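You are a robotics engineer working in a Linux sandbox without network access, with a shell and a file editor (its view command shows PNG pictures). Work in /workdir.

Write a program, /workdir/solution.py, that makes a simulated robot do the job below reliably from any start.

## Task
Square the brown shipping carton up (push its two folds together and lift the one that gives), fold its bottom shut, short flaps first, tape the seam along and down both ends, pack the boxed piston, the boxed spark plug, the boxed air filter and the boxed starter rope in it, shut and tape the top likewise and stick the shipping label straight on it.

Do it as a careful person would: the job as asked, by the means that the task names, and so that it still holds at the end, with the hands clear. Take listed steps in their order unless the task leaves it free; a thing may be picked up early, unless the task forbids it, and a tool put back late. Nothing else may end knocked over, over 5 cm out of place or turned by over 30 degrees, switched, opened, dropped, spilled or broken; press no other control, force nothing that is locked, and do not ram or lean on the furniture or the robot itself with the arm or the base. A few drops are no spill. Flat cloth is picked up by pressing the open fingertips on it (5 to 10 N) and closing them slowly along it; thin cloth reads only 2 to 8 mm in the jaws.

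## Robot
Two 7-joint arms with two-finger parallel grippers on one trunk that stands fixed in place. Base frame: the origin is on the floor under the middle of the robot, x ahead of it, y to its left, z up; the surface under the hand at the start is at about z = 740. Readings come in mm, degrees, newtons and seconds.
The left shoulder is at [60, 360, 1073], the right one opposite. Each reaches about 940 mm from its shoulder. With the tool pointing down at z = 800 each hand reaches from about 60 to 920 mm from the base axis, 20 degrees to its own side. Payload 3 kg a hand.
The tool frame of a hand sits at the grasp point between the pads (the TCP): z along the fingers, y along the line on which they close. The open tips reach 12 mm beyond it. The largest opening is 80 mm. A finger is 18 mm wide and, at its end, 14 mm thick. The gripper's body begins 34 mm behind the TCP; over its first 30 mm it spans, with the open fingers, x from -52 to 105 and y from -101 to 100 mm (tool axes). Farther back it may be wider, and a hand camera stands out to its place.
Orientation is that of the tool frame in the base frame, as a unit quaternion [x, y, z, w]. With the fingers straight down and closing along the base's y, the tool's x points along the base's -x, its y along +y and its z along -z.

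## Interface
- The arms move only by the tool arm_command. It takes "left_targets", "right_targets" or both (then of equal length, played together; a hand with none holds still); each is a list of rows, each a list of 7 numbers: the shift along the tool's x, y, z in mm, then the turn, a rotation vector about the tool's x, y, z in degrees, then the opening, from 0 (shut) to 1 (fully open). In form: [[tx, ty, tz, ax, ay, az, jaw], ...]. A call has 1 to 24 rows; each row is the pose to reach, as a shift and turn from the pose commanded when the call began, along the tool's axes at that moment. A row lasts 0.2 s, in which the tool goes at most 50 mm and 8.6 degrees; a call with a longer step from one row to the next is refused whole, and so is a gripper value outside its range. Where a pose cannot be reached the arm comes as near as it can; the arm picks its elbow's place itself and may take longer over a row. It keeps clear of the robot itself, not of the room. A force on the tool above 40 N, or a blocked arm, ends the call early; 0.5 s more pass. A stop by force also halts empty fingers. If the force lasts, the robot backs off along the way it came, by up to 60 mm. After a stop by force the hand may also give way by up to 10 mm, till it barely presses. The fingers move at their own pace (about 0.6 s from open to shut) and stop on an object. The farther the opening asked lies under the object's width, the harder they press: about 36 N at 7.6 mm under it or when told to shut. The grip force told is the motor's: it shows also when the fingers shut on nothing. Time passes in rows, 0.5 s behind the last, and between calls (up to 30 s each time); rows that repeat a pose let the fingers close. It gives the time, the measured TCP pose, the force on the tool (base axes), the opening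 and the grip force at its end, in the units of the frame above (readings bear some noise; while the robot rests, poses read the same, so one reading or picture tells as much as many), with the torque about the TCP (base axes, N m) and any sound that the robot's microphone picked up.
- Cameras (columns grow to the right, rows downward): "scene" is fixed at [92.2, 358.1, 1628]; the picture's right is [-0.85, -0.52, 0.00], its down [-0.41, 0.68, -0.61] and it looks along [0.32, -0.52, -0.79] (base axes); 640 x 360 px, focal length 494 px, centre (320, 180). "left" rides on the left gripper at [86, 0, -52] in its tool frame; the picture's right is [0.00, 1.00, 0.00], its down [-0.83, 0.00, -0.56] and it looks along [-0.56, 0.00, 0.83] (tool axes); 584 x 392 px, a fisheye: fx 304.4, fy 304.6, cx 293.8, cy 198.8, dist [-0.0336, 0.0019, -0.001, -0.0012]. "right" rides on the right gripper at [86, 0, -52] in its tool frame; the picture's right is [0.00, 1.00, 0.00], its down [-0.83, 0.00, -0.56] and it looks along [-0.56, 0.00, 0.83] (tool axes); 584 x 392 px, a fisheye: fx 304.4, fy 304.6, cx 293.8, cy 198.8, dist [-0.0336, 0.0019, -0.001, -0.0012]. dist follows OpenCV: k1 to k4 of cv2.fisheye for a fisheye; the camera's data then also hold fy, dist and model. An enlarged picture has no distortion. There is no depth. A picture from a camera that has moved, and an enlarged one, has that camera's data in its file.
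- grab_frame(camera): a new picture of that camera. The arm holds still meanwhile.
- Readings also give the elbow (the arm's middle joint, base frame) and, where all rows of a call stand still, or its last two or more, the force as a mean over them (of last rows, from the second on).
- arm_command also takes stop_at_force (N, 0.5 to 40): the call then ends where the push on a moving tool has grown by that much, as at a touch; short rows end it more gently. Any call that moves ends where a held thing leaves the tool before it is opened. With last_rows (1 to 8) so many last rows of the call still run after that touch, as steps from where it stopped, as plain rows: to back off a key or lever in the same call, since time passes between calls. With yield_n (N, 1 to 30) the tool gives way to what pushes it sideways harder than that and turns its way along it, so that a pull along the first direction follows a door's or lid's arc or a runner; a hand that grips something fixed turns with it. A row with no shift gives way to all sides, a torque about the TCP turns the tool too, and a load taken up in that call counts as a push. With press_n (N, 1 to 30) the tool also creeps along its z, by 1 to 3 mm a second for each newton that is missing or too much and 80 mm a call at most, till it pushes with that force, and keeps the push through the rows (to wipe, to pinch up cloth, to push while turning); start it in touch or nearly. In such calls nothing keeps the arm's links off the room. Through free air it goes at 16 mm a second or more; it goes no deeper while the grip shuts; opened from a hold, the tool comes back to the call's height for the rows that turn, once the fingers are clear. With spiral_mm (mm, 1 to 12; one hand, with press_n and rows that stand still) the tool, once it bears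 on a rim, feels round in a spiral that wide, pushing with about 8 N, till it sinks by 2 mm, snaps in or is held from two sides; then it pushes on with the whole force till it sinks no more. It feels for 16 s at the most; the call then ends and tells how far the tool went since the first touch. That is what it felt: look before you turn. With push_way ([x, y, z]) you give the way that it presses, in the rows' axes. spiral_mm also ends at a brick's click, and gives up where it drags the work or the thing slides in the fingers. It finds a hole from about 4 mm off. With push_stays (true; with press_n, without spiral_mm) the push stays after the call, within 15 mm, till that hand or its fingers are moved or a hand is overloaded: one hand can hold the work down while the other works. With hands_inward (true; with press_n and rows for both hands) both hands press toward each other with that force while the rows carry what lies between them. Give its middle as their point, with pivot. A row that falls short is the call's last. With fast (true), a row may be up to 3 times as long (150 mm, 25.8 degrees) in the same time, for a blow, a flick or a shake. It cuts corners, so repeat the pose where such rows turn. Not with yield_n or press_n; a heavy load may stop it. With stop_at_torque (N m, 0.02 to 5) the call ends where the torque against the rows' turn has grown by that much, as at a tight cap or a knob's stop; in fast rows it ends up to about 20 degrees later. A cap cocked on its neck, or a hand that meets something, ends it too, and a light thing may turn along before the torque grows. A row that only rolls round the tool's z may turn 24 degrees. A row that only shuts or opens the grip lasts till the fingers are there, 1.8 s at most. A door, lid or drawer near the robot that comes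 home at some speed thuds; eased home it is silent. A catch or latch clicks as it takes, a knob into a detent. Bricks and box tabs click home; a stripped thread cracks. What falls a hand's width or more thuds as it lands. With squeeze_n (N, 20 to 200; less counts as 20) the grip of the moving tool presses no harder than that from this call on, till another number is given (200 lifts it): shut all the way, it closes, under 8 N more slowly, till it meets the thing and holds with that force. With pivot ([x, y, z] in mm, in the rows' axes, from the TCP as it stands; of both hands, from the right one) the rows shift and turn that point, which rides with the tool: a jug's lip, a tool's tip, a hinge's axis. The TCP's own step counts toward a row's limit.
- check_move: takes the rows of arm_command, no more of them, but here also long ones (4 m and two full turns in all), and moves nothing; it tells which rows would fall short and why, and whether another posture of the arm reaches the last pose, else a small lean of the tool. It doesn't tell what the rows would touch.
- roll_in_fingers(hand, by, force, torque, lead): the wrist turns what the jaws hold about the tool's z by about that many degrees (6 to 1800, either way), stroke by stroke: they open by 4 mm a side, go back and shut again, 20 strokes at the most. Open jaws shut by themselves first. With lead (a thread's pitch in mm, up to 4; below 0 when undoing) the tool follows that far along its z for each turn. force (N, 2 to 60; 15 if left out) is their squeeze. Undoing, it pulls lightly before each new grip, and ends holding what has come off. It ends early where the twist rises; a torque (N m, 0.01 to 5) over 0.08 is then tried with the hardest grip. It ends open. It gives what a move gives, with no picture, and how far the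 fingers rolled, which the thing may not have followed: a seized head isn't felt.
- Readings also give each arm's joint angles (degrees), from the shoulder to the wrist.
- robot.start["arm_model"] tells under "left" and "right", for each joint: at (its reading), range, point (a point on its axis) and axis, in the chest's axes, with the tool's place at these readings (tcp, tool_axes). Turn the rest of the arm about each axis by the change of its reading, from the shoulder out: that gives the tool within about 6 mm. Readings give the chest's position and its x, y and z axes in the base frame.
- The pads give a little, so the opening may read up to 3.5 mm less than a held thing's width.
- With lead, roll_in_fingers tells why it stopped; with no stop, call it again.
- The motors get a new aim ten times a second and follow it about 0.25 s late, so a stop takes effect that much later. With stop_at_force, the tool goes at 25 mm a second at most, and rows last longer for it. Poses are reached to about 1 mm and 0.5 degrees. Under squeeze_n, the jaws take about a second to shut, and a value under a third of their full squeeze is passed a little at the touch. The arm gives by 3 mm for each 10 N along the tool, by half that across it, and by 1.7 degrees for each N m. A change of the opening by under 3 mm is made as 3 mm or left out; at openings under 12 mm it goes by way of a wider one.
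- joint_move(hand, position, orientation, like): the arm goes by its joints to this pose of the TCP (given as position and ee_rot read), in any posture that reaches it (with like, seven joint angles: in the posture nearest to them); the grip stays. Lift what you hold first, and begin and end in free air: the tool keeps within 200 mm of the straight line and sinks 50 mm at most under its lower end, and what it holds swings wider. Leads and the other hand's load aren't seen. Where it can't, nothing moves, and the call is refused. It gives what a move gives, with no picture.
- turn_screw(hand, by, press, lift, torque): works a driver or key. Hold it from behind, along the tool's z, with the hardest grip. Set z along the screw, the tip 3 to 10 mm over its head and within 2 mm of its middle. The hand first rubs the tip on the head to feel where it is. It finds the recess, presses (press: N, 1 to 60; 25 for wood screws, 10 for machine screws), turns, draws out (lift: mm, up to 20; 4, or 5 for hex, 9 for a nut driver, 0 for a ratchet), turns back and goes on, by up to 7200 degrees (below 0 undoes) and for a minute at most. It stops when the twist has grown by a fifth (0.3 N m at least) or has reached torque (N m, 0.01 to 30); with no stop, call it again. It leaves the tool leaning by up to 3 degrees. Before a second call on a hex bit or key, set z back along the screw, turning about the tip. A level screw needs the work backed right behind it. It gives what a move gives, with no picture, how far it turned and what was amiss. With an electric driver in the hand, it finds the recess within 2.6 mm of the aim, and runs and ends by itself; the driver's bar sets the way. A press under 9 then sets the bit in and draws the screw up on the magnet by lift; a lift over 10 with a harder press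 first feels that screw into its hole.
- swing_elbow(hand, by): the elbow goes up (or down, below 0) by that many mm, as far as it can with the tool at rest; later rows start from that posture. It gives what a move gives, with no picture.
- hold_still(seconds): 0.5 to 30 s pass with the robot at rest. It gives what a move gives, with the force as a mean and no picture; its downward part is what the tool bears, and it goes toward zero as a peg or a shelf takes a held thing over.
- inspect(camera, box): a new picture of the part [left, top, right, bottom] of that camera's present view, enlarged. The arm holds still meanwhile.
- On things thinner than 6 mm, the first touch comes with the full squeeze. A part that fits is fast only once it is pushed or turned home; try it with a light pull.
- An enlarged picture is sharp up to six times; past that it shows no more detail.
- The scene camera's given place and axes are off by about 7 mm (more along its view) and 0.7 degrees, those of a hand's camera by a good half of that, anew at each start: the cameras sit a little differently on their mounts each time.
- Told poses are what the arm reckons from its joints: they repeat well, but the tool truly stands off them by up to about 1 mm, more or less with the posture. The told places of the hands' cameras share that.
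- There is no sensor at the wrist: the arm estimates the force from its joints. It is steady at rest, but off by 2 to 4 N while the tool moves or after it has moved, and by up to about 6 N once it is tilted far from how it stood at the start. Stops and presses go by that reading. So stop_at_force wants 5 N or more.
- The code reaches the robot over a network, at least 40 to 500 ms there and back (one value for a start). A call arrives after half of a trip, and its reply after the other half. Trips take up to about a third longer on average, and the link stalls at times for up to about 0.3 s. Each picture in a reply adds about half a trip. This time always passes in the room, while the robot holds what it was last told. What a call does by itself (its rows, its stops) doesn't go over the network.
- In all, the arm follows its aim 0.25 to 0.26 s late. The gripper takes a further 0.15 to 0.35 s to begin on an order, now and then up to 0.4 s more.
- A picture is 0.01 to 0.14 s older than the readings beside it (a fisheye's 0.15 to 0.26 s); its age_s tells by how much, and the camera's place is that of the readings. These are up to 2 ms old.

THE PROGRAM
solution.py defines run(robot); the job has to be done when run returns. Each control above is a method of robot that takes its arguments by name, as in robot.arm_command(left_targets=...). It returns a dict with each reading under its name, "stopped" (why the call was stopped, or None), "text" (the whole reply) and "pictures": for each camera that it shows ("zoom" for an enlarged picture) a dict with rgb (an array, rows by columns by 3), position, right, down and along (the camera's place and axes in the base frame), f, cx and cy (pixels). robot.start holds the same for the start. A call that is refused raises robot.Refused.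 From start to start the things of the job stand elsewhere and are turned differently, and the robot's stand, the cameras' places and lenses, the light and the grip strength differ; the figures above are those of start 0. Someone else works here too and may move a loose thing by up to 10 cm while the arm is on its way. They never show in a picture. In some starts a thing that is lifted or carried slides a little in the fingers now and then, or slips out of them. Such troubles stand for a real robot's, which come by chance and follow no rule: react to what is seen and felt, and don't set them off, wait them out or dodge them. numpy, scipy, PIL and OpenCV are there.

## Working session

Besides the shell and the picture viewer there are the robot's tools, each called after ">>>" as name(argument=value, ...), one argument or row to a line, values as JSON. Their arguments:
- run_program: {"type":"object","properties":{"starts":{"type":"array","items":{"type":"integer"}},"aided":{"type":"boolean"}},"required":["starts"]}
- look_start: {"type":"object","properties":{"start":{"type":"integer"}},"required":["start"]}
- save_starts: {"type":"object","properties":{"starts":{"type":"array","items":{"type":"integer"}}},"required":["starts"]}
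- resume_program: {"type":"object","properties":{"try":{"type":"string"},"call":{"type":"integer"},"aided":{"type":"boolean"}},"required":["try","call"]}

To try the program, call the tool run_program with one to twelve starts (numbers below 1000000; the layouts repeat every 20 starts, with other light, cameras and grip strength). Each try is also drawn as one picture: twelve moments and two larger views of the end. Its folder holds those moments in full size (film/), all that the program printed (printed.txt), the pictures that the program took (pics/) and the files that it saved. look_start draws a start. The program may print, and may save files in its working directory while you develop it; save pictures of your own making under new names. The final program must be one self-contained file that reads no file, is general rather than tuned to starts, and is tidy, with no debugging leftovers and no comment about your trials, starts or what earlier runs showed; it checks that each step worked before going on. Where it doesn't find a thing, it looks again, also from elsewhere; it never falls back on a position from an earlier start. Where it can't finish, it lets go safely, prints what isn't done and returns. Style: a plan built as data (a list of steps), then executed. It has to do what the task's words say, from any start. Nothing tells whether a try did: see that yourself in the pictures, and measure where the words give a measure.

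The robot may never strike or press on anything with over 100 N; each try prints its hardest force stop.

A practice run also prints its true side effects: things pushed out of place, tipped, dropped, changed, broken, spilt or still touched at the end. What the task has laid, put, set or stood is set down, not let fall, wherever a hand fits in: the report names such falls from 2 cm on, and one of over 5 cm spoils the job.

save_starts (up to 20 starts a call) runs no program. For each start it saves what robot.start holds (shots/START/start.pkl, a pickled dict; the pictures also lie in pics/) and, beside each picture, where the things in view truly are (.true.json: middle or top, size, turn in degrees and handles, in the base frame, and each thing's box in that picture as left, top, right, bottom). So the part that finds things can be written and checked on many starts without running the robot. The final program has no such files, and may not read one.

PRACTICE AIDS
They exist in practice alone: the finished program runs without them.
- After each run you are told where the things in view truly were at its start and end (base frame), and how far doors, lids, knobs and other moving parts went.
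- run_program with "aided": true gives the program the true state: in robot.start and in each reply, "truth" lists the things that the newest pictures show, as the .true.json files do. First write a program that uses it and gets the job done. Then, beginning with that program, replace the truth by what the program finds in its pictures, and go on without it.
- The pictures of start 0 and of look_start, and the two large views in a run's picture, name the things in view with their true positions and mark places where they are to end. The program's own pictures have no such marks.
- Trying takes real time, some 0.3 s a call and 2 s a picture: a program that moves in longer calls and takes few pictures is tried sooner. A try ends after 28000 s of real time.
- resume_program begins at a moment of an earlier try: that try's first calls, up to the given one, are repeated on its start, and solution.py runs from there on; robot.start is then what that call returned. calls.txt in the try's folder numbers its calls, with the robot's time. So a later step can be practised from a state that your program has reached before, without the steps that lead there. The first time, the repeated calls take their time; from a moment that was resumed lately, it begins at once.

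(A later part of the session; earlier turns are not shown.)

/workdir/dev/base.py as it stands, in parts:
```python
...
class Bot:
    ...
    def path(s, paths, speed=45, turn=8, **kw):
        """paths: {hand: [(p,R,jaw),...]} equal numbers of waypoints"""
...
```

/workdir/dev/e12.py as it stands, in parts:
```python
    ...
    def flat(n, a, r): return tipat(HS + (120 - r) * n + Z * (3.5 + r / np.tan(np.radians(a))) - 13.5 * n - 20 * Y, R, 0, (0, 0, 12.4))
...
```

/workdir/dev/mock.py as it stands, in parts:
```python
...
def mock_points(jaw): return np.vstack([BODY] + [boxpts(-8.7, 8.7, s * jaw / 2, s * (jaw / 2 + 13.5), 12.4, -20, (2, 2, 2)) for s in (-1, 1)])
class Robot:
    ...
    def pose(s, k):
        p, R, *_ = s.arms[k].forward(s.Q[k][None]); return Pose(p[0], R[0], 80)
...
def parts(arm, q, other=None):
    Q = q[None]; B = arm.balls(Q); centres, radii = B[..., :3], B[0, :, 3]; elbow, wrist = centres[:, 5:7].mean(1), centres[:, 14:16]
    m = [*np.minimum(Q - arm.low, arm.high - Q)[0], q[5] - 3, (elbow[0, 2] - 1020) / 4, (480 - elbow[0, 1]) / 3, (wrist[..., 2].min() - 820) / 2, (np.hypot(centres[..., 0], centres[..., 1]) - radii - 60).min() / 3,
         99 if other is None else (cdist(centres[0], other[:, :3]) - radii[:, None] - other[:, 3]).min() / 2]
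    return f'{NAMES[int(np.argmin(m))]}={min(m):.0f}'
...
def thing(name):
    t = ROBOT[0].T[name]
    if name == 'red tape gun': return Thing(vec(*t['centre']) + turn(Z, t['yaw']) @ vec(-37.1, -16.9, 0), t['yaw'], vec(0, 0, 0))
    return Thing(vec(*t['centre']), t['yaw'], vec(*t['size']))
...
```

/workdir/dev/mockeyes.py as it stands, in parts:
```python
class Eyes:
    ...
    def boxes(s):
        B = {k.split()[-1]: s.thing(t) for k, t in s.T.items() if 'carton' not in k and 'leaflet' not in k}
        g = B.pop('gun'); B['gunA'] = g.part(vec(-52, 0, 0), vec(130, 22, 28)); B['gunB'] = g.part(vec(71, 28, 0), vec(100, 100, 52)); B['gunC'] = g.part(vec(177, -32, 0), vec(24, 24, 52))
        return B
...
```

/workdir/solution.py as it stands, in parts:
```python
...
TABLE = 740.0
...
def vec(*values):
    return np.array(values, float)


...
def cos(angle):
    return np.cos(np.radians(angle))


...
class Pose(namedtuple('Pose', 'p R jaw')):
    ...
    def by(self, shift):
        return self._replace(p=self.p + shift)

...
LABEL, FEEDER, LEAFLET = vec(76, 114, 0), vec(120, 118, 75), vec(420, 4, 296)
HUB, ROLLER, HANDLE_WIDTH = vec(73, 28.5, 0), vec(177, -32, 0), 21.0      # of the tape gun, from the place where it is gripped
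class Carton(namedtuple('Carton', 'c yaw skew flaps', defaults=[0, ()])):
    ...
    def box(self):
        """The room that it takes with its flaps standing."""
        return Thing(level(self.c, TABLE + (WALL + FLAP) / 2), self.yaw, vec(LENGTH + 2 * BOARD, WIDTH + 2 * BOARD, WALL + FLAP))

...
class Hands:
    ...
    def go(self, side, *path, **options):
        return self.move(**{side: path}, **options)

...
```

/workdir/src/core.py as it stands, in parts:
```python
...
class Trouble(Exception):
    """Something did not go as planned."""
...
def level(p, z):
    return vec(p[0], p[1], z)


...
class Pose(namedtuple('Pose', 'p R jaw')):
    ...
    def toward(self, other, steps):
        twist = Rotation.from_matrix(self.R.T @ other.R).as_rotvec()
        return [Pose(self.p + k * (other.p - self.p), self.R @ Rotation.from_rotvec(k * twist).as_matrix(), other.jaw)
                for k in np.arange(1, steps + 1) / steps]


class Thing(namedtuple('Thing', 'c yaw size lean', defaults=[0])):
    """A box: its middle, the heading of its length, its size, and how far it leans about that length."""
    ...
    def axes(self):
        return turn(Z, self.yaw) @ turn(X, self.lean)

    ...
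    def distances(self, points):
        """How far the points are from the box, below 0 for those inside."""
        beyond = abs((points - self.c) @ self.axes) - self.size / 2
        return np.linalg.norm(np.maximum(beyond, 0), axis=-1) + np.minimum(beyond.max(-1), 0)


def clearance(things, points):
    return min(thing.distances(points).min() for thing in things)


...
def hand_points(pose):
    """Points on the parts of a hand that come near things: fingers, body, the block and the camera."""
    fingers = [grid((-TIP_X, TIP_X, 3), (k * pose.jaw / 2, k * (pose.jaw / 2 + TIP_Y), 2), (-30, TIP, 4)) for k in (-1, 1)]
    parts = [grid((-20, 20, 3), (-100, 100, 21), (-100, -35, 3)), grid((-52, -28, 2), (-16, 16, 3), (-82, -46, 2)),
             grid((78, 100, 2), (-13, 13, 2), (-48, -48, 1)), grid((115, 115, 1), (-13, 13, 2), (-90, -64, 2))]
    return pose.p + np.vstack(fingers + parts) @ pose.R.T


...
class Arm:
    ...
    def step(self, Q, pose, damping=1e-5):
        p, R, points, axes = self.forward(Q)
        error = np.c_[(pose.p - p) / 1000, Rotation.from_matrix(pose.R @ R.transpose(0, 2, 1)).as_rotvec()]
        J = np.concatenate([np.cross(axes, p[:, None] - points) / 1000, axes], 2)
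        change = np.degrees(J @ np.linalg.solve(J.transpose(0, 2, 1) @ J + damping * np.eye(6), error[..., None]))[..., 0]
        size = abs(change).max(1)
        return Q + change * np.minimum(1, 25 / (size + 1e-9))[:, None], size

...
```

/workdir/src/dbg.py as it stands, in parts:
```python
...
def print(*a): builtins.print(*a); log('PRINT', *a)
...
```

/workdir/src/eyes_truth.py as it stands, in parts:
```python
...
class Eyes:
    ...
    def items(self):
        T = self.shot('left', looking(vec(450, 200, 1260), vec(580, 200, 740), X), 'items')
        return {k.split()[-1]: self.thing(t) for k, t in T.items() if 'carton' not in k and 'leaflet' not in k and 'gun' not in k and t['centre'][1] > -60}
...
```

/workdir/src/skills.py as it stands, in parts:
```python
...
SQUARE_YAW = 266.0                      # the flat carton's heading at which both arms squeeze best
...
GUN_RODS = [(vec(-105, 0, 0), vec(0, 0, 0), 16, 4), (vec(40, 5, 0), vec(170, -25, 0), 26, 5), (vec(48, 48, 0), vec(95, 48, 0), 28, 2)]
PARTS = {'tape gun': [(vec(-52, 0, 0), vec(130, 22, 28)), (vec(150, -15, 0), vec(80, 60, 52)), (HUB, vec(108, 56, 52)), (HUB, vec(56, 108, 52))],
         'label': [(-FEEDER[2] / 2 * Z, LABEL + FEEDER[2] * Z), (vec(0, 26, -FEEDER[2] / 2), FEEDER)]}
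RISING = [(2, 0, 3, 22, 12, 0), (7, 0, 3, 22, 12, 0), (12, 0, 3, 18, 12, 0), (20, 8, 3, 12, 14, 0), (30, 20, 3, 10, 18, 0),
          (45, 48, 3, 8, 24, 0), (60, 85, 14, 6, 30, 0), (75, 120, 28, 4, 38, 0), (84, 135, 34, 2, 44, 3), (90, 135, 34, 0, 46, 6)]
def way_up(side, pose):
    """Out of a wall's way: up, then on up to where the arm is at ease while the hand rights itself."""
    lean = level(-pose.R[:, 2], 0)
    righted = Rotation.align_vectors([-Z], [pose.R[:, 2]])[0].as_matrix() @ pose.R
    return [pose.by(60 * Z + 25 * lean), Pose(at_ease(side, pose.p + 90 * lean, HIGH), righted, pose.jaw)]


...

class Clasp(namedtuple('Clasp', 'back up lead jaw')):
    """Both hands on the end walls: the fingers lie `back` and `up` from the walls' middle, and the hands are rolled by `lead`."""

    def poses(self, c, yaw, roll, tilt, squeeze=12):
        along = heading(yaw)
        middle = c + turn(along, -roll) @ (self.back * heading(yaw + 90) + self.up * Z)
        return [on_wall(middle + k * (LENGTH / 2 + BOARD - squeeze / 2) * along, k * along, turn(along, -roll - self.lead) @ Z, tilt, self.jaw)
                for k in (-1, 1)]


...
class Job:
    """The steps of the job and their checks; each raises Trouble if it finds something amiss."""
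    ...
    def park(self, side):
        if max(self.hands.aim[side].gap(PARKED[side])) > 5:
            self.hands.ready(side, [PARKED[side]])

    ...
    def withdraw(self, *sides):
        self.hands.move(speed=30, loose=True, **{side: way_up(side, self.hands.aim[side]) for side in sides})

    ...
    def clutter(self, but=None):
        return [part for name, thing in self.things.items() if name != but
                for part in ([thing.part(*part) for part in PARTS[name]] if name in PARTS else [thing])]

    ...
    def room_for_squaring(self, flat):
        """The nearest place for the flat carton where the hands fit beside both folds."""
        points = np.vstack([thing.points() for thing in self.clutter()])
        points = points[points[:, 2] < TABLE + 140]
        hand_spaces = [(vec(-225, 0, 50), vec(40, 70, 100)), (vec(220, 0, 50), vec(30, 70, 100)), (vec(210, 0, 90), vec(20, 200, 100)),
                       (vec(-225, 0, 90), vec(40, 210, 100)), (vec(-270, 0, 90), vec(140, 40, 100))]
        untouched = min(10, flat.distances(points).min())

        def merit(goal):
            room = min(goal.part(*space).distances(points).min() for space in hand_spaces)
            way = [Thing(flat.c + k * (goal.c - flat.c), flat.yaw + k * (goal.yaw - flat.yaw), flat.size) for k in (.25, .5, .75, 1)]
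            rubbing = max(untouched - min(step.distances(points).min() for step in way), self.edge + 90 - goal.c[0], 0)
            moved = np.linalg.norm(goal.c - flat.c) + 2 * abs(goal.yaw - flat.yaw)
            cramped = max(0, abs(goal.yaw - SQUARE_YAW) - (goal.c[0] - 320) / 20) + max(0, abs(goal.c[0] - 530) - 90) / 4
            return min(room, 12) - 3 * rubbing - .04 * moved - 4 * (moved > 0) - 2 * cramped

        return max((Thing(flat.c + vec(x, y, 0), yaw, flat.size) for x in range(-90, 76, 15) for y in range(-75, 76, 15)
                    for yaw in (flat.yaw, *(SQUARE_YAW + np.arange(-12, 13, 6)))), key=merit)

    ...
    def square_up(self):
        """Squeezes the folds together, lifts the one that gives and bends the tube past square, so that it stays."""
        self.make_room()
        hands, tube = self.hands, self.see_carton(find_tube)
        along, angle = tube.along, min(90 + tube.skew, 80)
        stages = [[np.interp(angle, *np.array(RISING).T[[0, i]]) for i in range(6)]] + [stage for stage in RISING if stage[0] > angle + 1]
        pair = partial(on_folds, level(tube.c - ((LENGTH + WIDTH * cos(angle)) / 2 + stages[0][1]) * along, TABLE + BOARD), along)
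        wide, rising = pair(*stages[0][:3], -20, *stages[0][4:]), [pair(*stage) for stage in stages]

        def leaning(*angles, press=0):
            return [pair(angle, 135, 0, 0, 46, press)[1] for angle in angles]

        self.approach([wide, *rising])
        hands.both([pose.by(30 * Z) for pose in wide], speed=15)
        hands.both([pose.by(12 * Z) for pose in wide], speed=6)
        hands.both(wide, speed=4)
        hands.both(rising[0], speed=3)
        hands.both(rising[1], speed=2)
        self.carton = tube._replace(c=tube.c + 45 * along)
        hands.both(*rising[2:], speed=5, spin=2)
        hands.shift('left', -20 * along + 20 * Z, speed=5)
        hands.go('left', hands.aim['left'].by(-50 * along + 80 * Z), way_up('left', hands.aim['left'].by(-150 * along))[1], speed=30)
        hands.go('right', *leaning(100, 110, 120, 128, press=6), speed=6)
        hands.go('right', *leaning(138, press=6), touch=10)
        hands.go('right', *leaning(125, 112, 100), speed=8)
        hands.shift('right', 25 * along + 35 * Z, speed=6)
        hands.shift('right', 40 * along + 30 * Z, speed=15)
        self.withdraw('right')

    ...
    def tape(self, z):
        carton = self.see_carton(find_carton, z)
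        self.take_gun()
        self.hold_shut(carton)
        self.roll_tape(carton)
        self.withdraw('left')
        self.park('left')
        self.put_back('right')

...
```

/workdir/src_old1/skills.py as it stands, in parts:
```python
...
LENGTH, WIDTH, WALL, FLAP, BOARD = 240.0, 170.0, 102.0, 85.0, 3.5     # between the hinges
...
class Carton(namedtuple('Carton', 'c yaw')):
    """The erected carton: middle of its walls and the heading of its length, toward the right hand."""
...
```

```bash
cd /workdir && python3 - <<'EOF'
s = open('src/skills.py').read()
old = s[s.index("class Clasp(namedtuple"):s.index("class Clasp(namedtuple") + 10]
new_fn = '''def squeezing(tube):
    """How the hands raise the lying tube: their poses by its angle, and the pairs to go through, the first still off the folds."""
    angle = min(90 + tube.skew, 80)
    stages = [[np.interp(angle, *np.array(RISING).T[[0, i]]) for i in range(6)]] + [stage for stage in RISING if stage[0] > angle + 1]
    pair = partial(on_folds, level(tube.c - ((LENGTH + WIDTH * cos(angle)) / 2 + stages[0][1]) * tube.along, TABLE + BOARD), tube.along)
    return pair, [pair(*stages[0][:3], -20, *stages[0][4:])] + [pair(*stage) for stage in stages]


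'''
s = s.replace("class Clasp(namedtuple", new_fn + "class Clasp(namedtuple", 1)
a = s.index("        points = np.vstack([thing.points() for thing in self.clutter()])")
b = s.index("            way = [Thing(flat.c + k")
s = s[:a] + '''        clutter = self.clutter()
        points = np.vstack([thing.points() for thing in clutter])
        points = points[points[:, 2] < TABLE + 140]
        hands = np.vstack([hand_points(pose) for pair in squeezing(Carton(np.zeros(3), 0, -88))[1][:6:2] for pose in pair])
        untouched = min(10, flat.distances(points).min())

        def merit(goal):
            room = clearance(clutter, level(goal.c, 0) + hands @ goal.axes.T)
''' + s[b:]
a = s.index("        along, angle = tube.along, min(90 + tube.skew, 80)\n        stages")
b = s.index("        def leaning(")
s = s[:a] + '''        along, (pair, (wide, *rising)) = tube.along, squeezing(tube)

''' + s[b:]
open('src/skills.py', 'w').write(s)
EOF
export OMP_NUM_THREADS=1; (A=0 B=3 python3 dev/mock.py 0 1 2 3 4 5 6 7 8 9 > tmp/m1 2>&1 & A=0 B=3 python3 dev/mock.py 10 11 12 13 14 15 16 17 18 19 > tmp/m2 2>&1; wait); cat tmp/m1 tmp/m2
```

```text
0 e280 t157 c58 cpu11 [ 421. -218.]271>[30. 30.]271
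1 e280 t158 c58 cpu7 [ 385. -178.]280>[60.  0.]272
2 e230 t156 c58 cpu8 [ 413. -197.]279>[45.  0.]272 squup[l13 r19 a72 f81 l:piston3 j2]
3 e330 t158 c58 cpu7 [ 517. -138.]278>[-45. -15.]260
4 e380 t122 c43 cpu5 [ 579. -206.]263>[0. 0.]263 squup[l15 r16 a138 f140 r:gunB23 j0]
5 e280 t157 c58 cpu7 [ 390. -152.]270>[60.  0.]270 squup[l15 r14 a66 f143 l:piston4 j2]
6 e330 t162 c57 cpu7 [ 561. -156.]350>[0. 0.]266 squup[l22 r9 a26 f2 l:feeder14 j1]
7 e430 t152 c55 cpu8 [ 630. -130.]270>[-15.   0.]270
8 e280 t156 c58 cpu9 [ 471. -199.]262>[0. 0.]272 squup[l15 r22 a75 f153 l:starter rope4 j2]
9 e380 t154 c56 cpu7 [ 561. -173.]241>[0. 0.]254
10 e330 t129 c47 cpu9 [ 476. -167.]258>[0. 0.]258
11 e330 t155 c56 cpu7 [568. -65.]287>[-15.   0.]278
12 e380 t154 c56 cpu8 [ 565. -184.]297>[0. 0.]278
13 e380 t126 c45 cpu6 [ 580. -180.]270>[0. 0.]270
14 e380 t152 c54 cpu7 [ 663. -184.]266>[-45.   0.]266
15 e380 t155 c57 cpu8 [ 539. -165.]257>[-30. -15.]257
16 e280 t158 c58 cpu7 [ 422. -222.]265>[45. 45.]260
17 e380 t157 c58 cpu7 [ 494. -177.]276>[0. 0.]260
18 e380 t158 c59 cpu7 [ 565. -215.]282>[-30. -15.]278 squup[l-1 r13 a102 f127 l:piston-6 j3]
19 e380 t154 c56 cpu9 [ 600. -174.]253>[-15. -15.]272
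```

```bash
cd /workdir && cat > tmp/pl_chk.py <<'EOF'
_chk = Robot.check
def check(s):
    w0 = s.worst['obj']; l0 = s.worst['left']
    _chk(s)
    f = sys._getframe(1)
    while f.f_code.co_name in ('go', 'both', 'shift', 'set_jaw', 'move', 'arm_command'): f = f.f_back
    if s.worst['obj'] != w0 and s.worst['obj'][0] < 6:
        side = {'l': 'left', 'r': 'right'}[s.worst['obj'][1][0]]
        q = s.pose(side); box = s.boxes[s.worst['obj'][1][2:]]
        P = mock_points(s.jaw[side]); W = q.p + P @ q.R.T; d = box.distances(W)
        print(f.f_code.co_name, f.f_lineno - f.f_code.co_firstlineno, s.worst['obj'], q.p, 'pt', P[d.argmin()], W[d.argmin()], d.min())
    if s.worst['left'] < min(l0, 2): print(f.f_code.co_name, f.f_lineno - f.f_code.co_firstlineno, parts(s.hands.arms['left'], s.Q['left']))
Robot.check = check
EOF
cp tmp/pl_chk.py tmp/plan.py; for n in 18 2 5 8 4; do A=0 B=3 python3 dev/mock.py $n | tail -4; done; rm tmp/plan.py
```

```text
square_up 18 wall=-0
square_up 18 wall=-1
square_up 18 wall=-1
18 e380 t158 c59 cpu6 [ 565. -215.]282>[-30. -15.]278 squup[l-1 r13 a102 f127 l:piston-6 j3]
square_up 12 (np.float64(4.0889891576998085), 'l:piston') [450.  27. 764.] pt [  20. -100.  -36.] [350.  46. 799.] 4.0889891576998085
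square_up 12 (np.float64(3.0331032407726575), 'l:piston') [450.  27. 760.] pt [  20. -100.  -36.] [350.  46. 795.] 3.0331032407726575
square_up 12 (np.float64(3.0331032407316414), 'l:piston') [450.  27. 756.] pt [  20. -100.  -36.] [350.  46. 791.] 3.0331032407316414
2 e230 t156 c58 cpu5 [ 413. -197.]279>[45.  0.]272 squup[l13 r19 a72 f81 l:piston3 j2]
square_up 12 (np.float64(3.6903463829788734), 'l:piston') [450.  72. 756.] pt [ 78.  13. -48.] [463. 153. 800.] 3.6903463829788734
5 e280 t157 c58 cpu5 [ 390. -152.]270>[60.  0.]270 squup[l15 r14 a66 f143 l:piston4 j2]
square_up 16 (np.float64(5.161507771360766), 'l:starter rope') [468. -95. 758.] pt [115.  13. -72.] [476.  40. 772.] 5.161507771360766
square_up 17 (np.float64(4.079627069874366), 'l:starter rope') [468. -95. 775.] pt [115.  13. -72.] [476.  41. 770.] 4.079627069874366
square_up 17 (np.float64(3.608266286853506), 'l:starter rope') [467. -92. 778.] pt [115.  13. -72.] [476.  44. 774.] 3.608266286853506
8 e280 t156 c58 cpu5 [ 471. -199.]262>[0. 0.]272 squup[l15 r22 a75 f153 l:starter rope4 j2]
square_up 13 (np.float64(2.7942287819074636), 'r:gunB2') [ 551. -425.  759.] pt [  20. -100.  -36.] [ 649. -450.  798.] 2.7942287819074636
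square_up 13 (np.float64(2.7931945752636693), 'r:gunB2') [ 551. -423.  759.] pt [  20. -100.  -36.] [ 649. -447.  798.] 2.7931945752636693
square_up 13 (np.float64(2.792160368619193), 'r:gunB2') [ 552. -420.  759.] pt [  20. -100.  -36.] [ 649. -444.  798.] 2.792160368619193
4 e380 t122 c43 cpu4 [ 579. -206.]263>[0. 0.]263 squup[l15 r16 a138 f140 r:gunB23 j0]
```

```bash
cd /workdir && python3 - <<'EOF'
s = open('src/skills.py').read()
s = s.replace("[1][:6:2] for pose in pair])", "[1][::2] for pose in pair])")
s = s.replace("""        hands.go('left', hands.aim['left'].by(-50 * along + 80 * Z), way_up('left', hands.aim['left'].by(-150 * along))[1], speed=30)
""", """        self.withdraw('left')
        self.park('left')
""")
s = s.replace("return min(room, 12) - 3 * rubbing - .04 * moved - 4 * (moved > 0) - 2 * cramped", "return min(room, 14) - 3 * rubbing - .04 * moved - 2 * (moved > 0) - 2 * cramped")
open('src/skills.py', 'w').write(s)
EOF
cp tmp/pl_chk.py tmp/plan.py; export OMP_NUM_THREADS=1; (A=0 B=3 python3 dev/mock.py 0 1 2 3 4 5 6 7 8 9 > tmp/m1 2>&1 & A=0 B=3 python3 dev/mock.py 10 11 12 13 14 15 16 17 18 19 > tmp/m2 2>&1; wait); cat tmp/m1 tmp/m2 | awk '/^[0-9]/{print prev; print; prev=""; next}{prev=$0}' | grep -v '^$'; rm tmp/plan.py
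```

```text
0 e280 t155 c58 cpu13 [ 421. -218.]271>[30. 30.]271
1 e280 t159 c59 cpu15 [ 385. -178.]280>[60.  0.]272
square_up 12 (np.float64(3.0331032407316414), 'l:piston') [450.  27. 756.] pt [  20. -100.  -36.] [350.  46. 791.] 3.0331032407316414
2 e230 t154 c58 cpu14 [ 413. -197.]279>[45.  0.]272 squup[l13 r19 a46 f81 l:piston3 j3]
3 e330 t156 c58 cpu11 [ 517. -138.]278>[-45. -15.]260
square_up 13 (np.float64(2.792160368619193), 'r:gunB2') [ 552. -420.  759.] pt [  20. -100.  -36.] [ 649. -444.  798.] 2.792160368619193
4 e380 t122 c43 cpu10 [ 579. -206.]263>[0. 0.]263 squup[l15 r16 a85 f140 r:gunB23 j0]
square_up 12 (np.float64(3.6903463829788734), 'l:piston') [450.  72. 756.] pt [ 78.  13. -48.] [463. 153. 800.] 3.6903463829788734
5 e280 t157 c59 cpu13 [ 390. -152.]270>[60.  0.]270 squup[l15 r14 a46 f143 l:piston4 j3]
6 e330 t165 c58 cpu14 [ 561. -156.]350>[0. 0.]266 squup[l19 r9 a26 f2 l:feeder14 j1]
7 e430 t151 c55 cpu12 [ 630. -130.]270>[-15.   0.]270
square_up 17 (np.float64(3.608266286853506), 'l:starter rope') [467. -92. 778.] pt [115.  13. -72.] [476.  44. 774.] 3.608266286853506
8 e280 t155 c58 cpu13 [ 471. -199.]262>[0. 0.]272 squup[l15 r22 a46 f153 l:starter rope4 j3]
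9 e380 t154 c56 cpu12 [ 561. -173.]241>[0. 0.]254
10 e330 t128 c47 cpu13 [ 476. -167.]258>[0. 0.]258
11 e330 t154 c56 cpu13 [568. -65.]287>[-15.   0.]278
12 e380 t154 c56 cpu12 [ 565. -184.]297>[0. 0.]278
13 e380 t125 c45 cpu10 [ 580. -180.]270>[0. 0.]270
14 e380 t152 c54 cpu10 [ 663. -184.]266>[-45.   0.]266
15 e380 t158 c58 cpu12 [ 539. -165.]257>[-30. -15.]257
16 e280 t156 c58 cpu14 [ 422. -222.]265>[45. 45.]260
17 e380 t156 c58 cpu13 [ 494. -177.]276>[0. 0.]260
square_up 16 (np.float64(-5.66833557938196), 'l:piston') [ 518. -109.  757.] pt [115.  13. -72.] [512.  23. 790.] -5.66833557938196
18 e380 t158 c59 cpu13 [ 565. -215.]282>[-30. -15.]278 squup[l15 r13 a73 f127 l:piston-6 j3]
19 e380 t154 c56 cpu12 [ 600. -174.]253>[-15. -15.]272
```

```bash
cd /workdir && python3 - <<'EOF'
s = open('src/skills.py').read()
s = s.replace("""        hands = np.vstack([hand_points(pose) for pair in squeezing(Carton(np.zeros(3), 0, -88))[1][::2] for pose in pair])
""", """        paths = zip(*squeezing(Carton(np.zeros(3), 0, -88))[1])
        hands = np.vstack([hand_points(pose) for path in paths for a, b in zip(path, path[1:]) for pose in [a, *a.toward(b, 2)][:2]])
        hands = np.unique(hands[hands[:, 2] < TABLE + FEEDER[2] + 10].round(), axis=0)
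""")
s = s.replace("return min(room, 14) - 3 * rubbing", "return min(room, 14) + 2 * min(room, 7) - 3 * rubbing")
s = s.replace("(HUB, vec(108, 56, 52)), (HUB, vec(56, 108, 52))],", "\n                      *[(HUB, vec(a, b, 52)) for a, b in ((108, 40), (80, 80), (40, 108))]],").replace("vec(80, 60, 52)), \n", "vec(80, 60, 52)),\n")
open('src/skills.py', 'w').write(s)
EOF
sed -n 8,13p src/skills.py
cp tmp/pl_chk.py tmp/plan.py; export OMP_NUM_THREADS=1; (A=0 B=3 python3 dev/mock.py 0 1 2 3 4 5 6 7 8 9 > tmp/m1 2>&1 & A=0 B=3 python3 dev/mock.py 10 11 12 13 14 15 16 17 18 19 > tmp/m2 2>&1; wait); cat tmp/m1 tmp/m2 | awk '/^[0-9]/{print prev; print; prev=""; next}{prev=$0}' | grep -v '^$'; rm tmp/plan.py
```

```text
GUN_RODS = [(vec(-105, 0, 0), vec(0, 0, 0), 16, 4), (vec(40, 5, 0), vec(170, -25, 0), 26, 5), (vec(48, 48, 0), vec(95, 48, 0), 28, 2)]
PARTS = {'tape gun': [(vec(-52, 0, 0), vec(130, 22, 28)), (vec(150, -15, 0), vec(80, 60, 52)),
                      *[(HUB, vec(a, b, 52)) for a, b in ((108, 40), (80, 80), (40, 108))]],
         'label': [(-FEEDER[2] / 2 * Z, LABEL + FEEDER[2] * Z), (vec(0, 26, -FEEDER[2] / 2), FEEDER)]}
RISING = [(2, 0, 3, 22, 12, 0), (7, 0, 3, 22, 12, 0), (12, 0, 3, 18, 12, 0), (20, 8, 3, 12, 14, 0), (30, 20, 3, 10, 18, 0),
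          (45, 48, 3, 8, 24, 0), (60, 85, 14, 6, 30, 0), (75, 120, 28, 4, 38, 0), (84, 135, 34, 2, 44, 3), (90, 135, 34, 0, 46, 6)]
0 e280 t155 c58 cpu14 [ 421. -218.]271>[30. 30.]271
1 e280 t159 c59 cpu14 [ 385. -178.]280>[60.  0.]272
2 e230 t156 c58 cpu15 [ 413. -197.]279>[60.  0.]272
3 e330 t162 c60 cpu15 [ 517. -138.]278>[-75. -15.]260
4 e380 t154 c56 cpu14 [ 579. -206.]263>[-30.   0.]278
square_up 12 (np.float64(3.6903463824659184), 'l:piston') [442.  72. 756.] pt [ 78.  13. -48.] [452. 153. 800.] 3.6903463824659184
5 e280 t158 c59 cpu14 [ 390. -152.]270>[60.  0.]272 squup[l15 r14 a46 f136 l:piston4 j3]
6 e330 t165 c58 cpu15 [ 561. -156.]350>[0. 0.]266 squup[l19 r9 a26 f2 l:feeder14 j1]
7 e430 t151 c55 cpu14 [ 630. -130.]270>[-15.   0.]270
8 e280 t155 c58 cpu14 [ 471. -199.]262>[-15.   0.]272
9 e380 t154 c56 cpu14 [ 561. -173.]241>[0. 0.]254
10 e330 t128 c47 cpu13 [ 476. -167.]258>[0. 0.]258
11 e330 t154 c56 cpu13 [568. -65.]287>[-15. -15.]278
12 e380 t154 c56 cpu14 [ 565. -184.]297>[0. 0.]278
13 e380 t125 c45 cpu12 [ 580. -180.]270>[0. 0.]270
14 e380 t152 c54 cpu13 [ 663. -184.]266>[-45.   0.]266
15 e380 t154 c56 cpu14 [ 539. -165.]257>[45. 45.]257
16 e280 t157 c58 cpu14 [ 422. -222.]265>[75. 30.]272
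17 e380 t156 c58 cpu14 [ 494. -177.]276>[0. 0.]260
square_up 12 (np.float64(-0.29231976800184256), 'l:piston') [467.  -6. 760.] pt [ 20.  40. -36.] [506.  17. 795.] -0.29231976800184256
18 e380 t160 c60 cpu15 [ 565. -215.]282>[-90. -15.]272 squup[l15 r23 a58 f127 l:piston-0 j4]
19 e380 t154 c56 cpu14 [ 600. -174.]253>[-15. -15.]272
```

```bash
cd /workdir && cat > tmp/plan.py <<'EOF'
def room_for_squaring(self, flat):
        clutter = self.clutter()
        points = np.vstack([thing.points() for thing in clutter])
        points = points[points[:, 2] < TABLE + 140]
        paths = zip(*squeezing(Carton(np.zeros(3), 0, -88))[1])
        hands = np.vstack([hand_points(pose) for path in paths for a, b in zip(path, path[1:]) for pose in [a, *a.toward(b, 2)][:2]])
        hands = np.unique(hands[hands[:, 2] < TABLE + FEEDER[2] + 10].round(), axis=0)
        untouched = min(10, flat.distances(points).min())
        print(len(hands), untouched, {k: (t.c, round(t.yaw)) for k, t in self.things.items()})
        def merit(goal):
            room = clearance(clutter, level(goal.c, 0) + hands @ goal.axes.T)
            way = [Thing(flat.c + k * (goal.c - flat.c), flat.yaw + k * (goal.yaw - flat.yaw), flat.size) for k in (.25, .5, .75, 1)]
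            rubbing = max(untouched - min(step.distances(points).min() for step in way), self.edge + 90 - goal.c[0], 0)
            moved = np.linalg.norm(goal.c - flat.c) + 2 * abs(goal.yaw - flat.yaw)
            cramped = max(0, abs(goal.yaw - SQUARE_YAW) - (goal.c[0] - 320) / 20) + max(0, abs(goal.c[0] - 530) - 90) / 4
            return min(room, 14) + 2 * min(room, 7) - 3 * rubbing - .04 * moved - 2 * (moved > 0) - 2 * cramped, room, rubbing, moved, cramped, *goal.c[:2], goal.yaw
        M = np.array([merit(Thing(flat.c + vec(x, y, 0), yaw, flat.size)) for x in range(-90, 121, 15) for y in range(-75, 76, 15)
                    for yaw in (flat.yaw, *(SQUARE_YAW + np.arange(-24, 25, 6)))])
        print(M[np.argsort(-M[:, 0])[:6]].round(1)); N = M[M[:,1] > 8]; print(N[np.argsort(-N[:, 0])[:6]].round(1)); raise Trouble('x')
Job.room_for_squaring = room_for_squaring
EOF
A=0 B=3 python3 dev/mock.py 18 5; rm tmp/plan.py
```

```text
3994 10 {'tape gun': (array([ 558., -524.,  769.]), 2), 'label': (array([752., 130., 815.]), -95), 'piston': (array([510.,  48., 768.]), 49), 'spark plug': (array([432., 210., 753.]), 66), 'air filter': (array([686., 247., 757.]), 5), 'starter rope': (array([636., 109., 755.]), -129), 'leaflet': (array([ 871., -354.,  873.]), 273)}
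[[ -13.   -1.    1.  111.    0.  475. -230.  272.]
 [ -15.   -2.    0.   55.    2.  520. -230.  278.]
 [ -18.    1.    0.   81.    8.  490. -245.  282.]
 [ -19.   -3.    1.   96.    0.  490. -230.  272.]
 [ -20.    3.    4.  108.    5.  640. -200.  266.]
 [ -20.    2.    4.  103.    4.  475. -245.  278.]]
[[ -23.    9.   10.  113.    5.  640. -185.  266.]
 [ -23.   12.   13.  120.    2.  520. -260.  254.]
 [ -24.   14.   13.  131.    3.  505. -260.  254.]
 [ -26.   14.   13.  144.    4.  490. -260.  254.]
 [ -28.    8.   13.  131.    2.  520. -275.  254.]
 [ -28.   10.   13.  141.    3.  505. -275.  254.]]
18 e380 t31 c11 cpu11 squup[l32 r41 a346 f362 r:gunA345 j0] !!x @make_room,room_for_squaring
3994 10 {'tape gun': (array([ 458., -474.,  769.]), 2), 'label': (array([657., 142., 815.]), -54), 'piston': (array([473., 143., 768.]), -25), 'spark plug': (array([376., 122., 753.]), 89), 'air filter': (array([414., 241., 757.]), -115), 'starter rope': (array([507., 383., 755.]), -95), 'leaflet': (array([ 761., -226.,  873.]), 264)}
[[   4.    3.    0.   64.    0.  450. -152.  272.]
 [   4.    4.    0.   49.    2.  435. -152.  272.]
 [   4.    3.    0.   79.    0.  465. -152.  272.]
 [   4.    3.    0.   60.    0.  450. -152.  270.]
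 [   3.    2.    0.   75.    0.  465. -152.  270.]
 [   3.    3.    0.  109.    0.  495. -152.  272.]]
[[  -5.   11.    1.   23.   12.  390. -167.  266.]
 [ -12.   10.    0.   29.   16.  375. -167.  266.]
 [ -14.   10.    0.   21.   18.  375. -167.  270.]
 [ -20.    8.    0.   25.   20.  375. -167.  272.]
 [ -22.   20.    0.   78.   22.  405. -182.  248.]
 [ -23.   17.    5.   42.   16.  375. -182.  266.]]
5 e280 t31 c11 cpu11 squup[l32 r37 a231 f364 l:piston329 j0] !!x @make_room,room_for_squaring
```

```bash
cd /workdir && python3 - <<'EOF'
s = open('src/skills.py').read()
s = s.replace("untouched = min(10, flat.distances(points).min())", "untouched = min(5, flat.distances(points).min())")
s = s.replace("return min(room, 14) + 2 * min(room, 7) - 3 * rubbing", "return min(room, 14) + 2 * min(room, 7) - 2 * rubbing")
open('src/skills.py', 'w').write(s)
EOF
cp tmp/pl_chk.py tmp/plan.py; export OMP_NUM_THREADS=1; (A=0 B=3 python3 dev/mock.py 0 1 2 3 4 5 6 7 8 9 > tmp/m1 2>&1 & A=0 B=3 python3 dev/mock.py 10 11 12 13 14 15 16 17 18 19 > tmp/m2 2>&1; wait); cat tmp/m1 tmp/m2 | awk '/^[0-9]/{print prev; print; prev=""; next}{prev=$0}' | grep -v '^$'; rm tmp/plan.py; src/mk
```

```text
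0 e280 t155 c58 cpu12 [ 421. -218.]271>[30. 30.]271
1 e280 t159 c59 cpu12 [ 385. -178.]280>[60.  0.]272
2 e230 t156 c58 cpu12 [ 413. -197.]279>[60.  0.]272
3 e330 t162 c60 cpu11 [ 517. -138.]278>[-75. -15.]260
4 e380 t155 c56 cpu8 [ 579. -206.]263>[-45.  15.]254
square_up 12 (np.float64(3.6903463824659184), 'l:piston') [442.  72. 756.] pt [ 78.  13. -48.] [452. 153. 800.] 3.6903463824659184
5 e280 t158 c59 cpu8 [ 390. -152.]270>[60.  0.]272 squup[l15 r14 a46 f136 l:piston4 j3]
6 e330 t165 c58 cpu9 [ 561. -156.]350>[0. 0.]266 squup[l19 r9 a26 f2 l:feeder14 j1]
7 e430 t151 c55 cpu8 [ 630. -130.]270>[-15.   0.]270
8 e280 t155 c58 cpu9 [ 471. -199.]262>[-15.   0.]272
9 e380 t154 c56 cpu7 [ 561. -173.]241>[0. 0.]254
10 e330 t128 c47 cpu10 [ 476. -167.]258>[0. 0.]258
11 e330 t153 c56 cpu8 [568. -65.]287>[-15. -15.]272
12 e380 t154 c56 cpu11 [ 565. -184.]297>[0. 0.]278
13 e380 t125 c45 cpu9 [ 580. -180.]270>[0. 0.]270
14 e380 t152 c54 cpu9 [ 663. -184.]266>[-45.   0.]266
15 e380 t154 c56 cpu10 [ 539. -165.]257>[45. 45.]257
16 e280 t157 c58 cpu8 [ 422. -222.]265>[75. 30.]272
17 e380 t156 c58 cpu9 [ 494. -177.]276>[0. 0.]260
18 e380 t160 c58 cpu8 [ 565. -215.]282>[-45. -45.]254
19 e380 t154 c56 cpu9 [ 600. -174.]253>[-15. -15.]272
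ok 1624 lines
```

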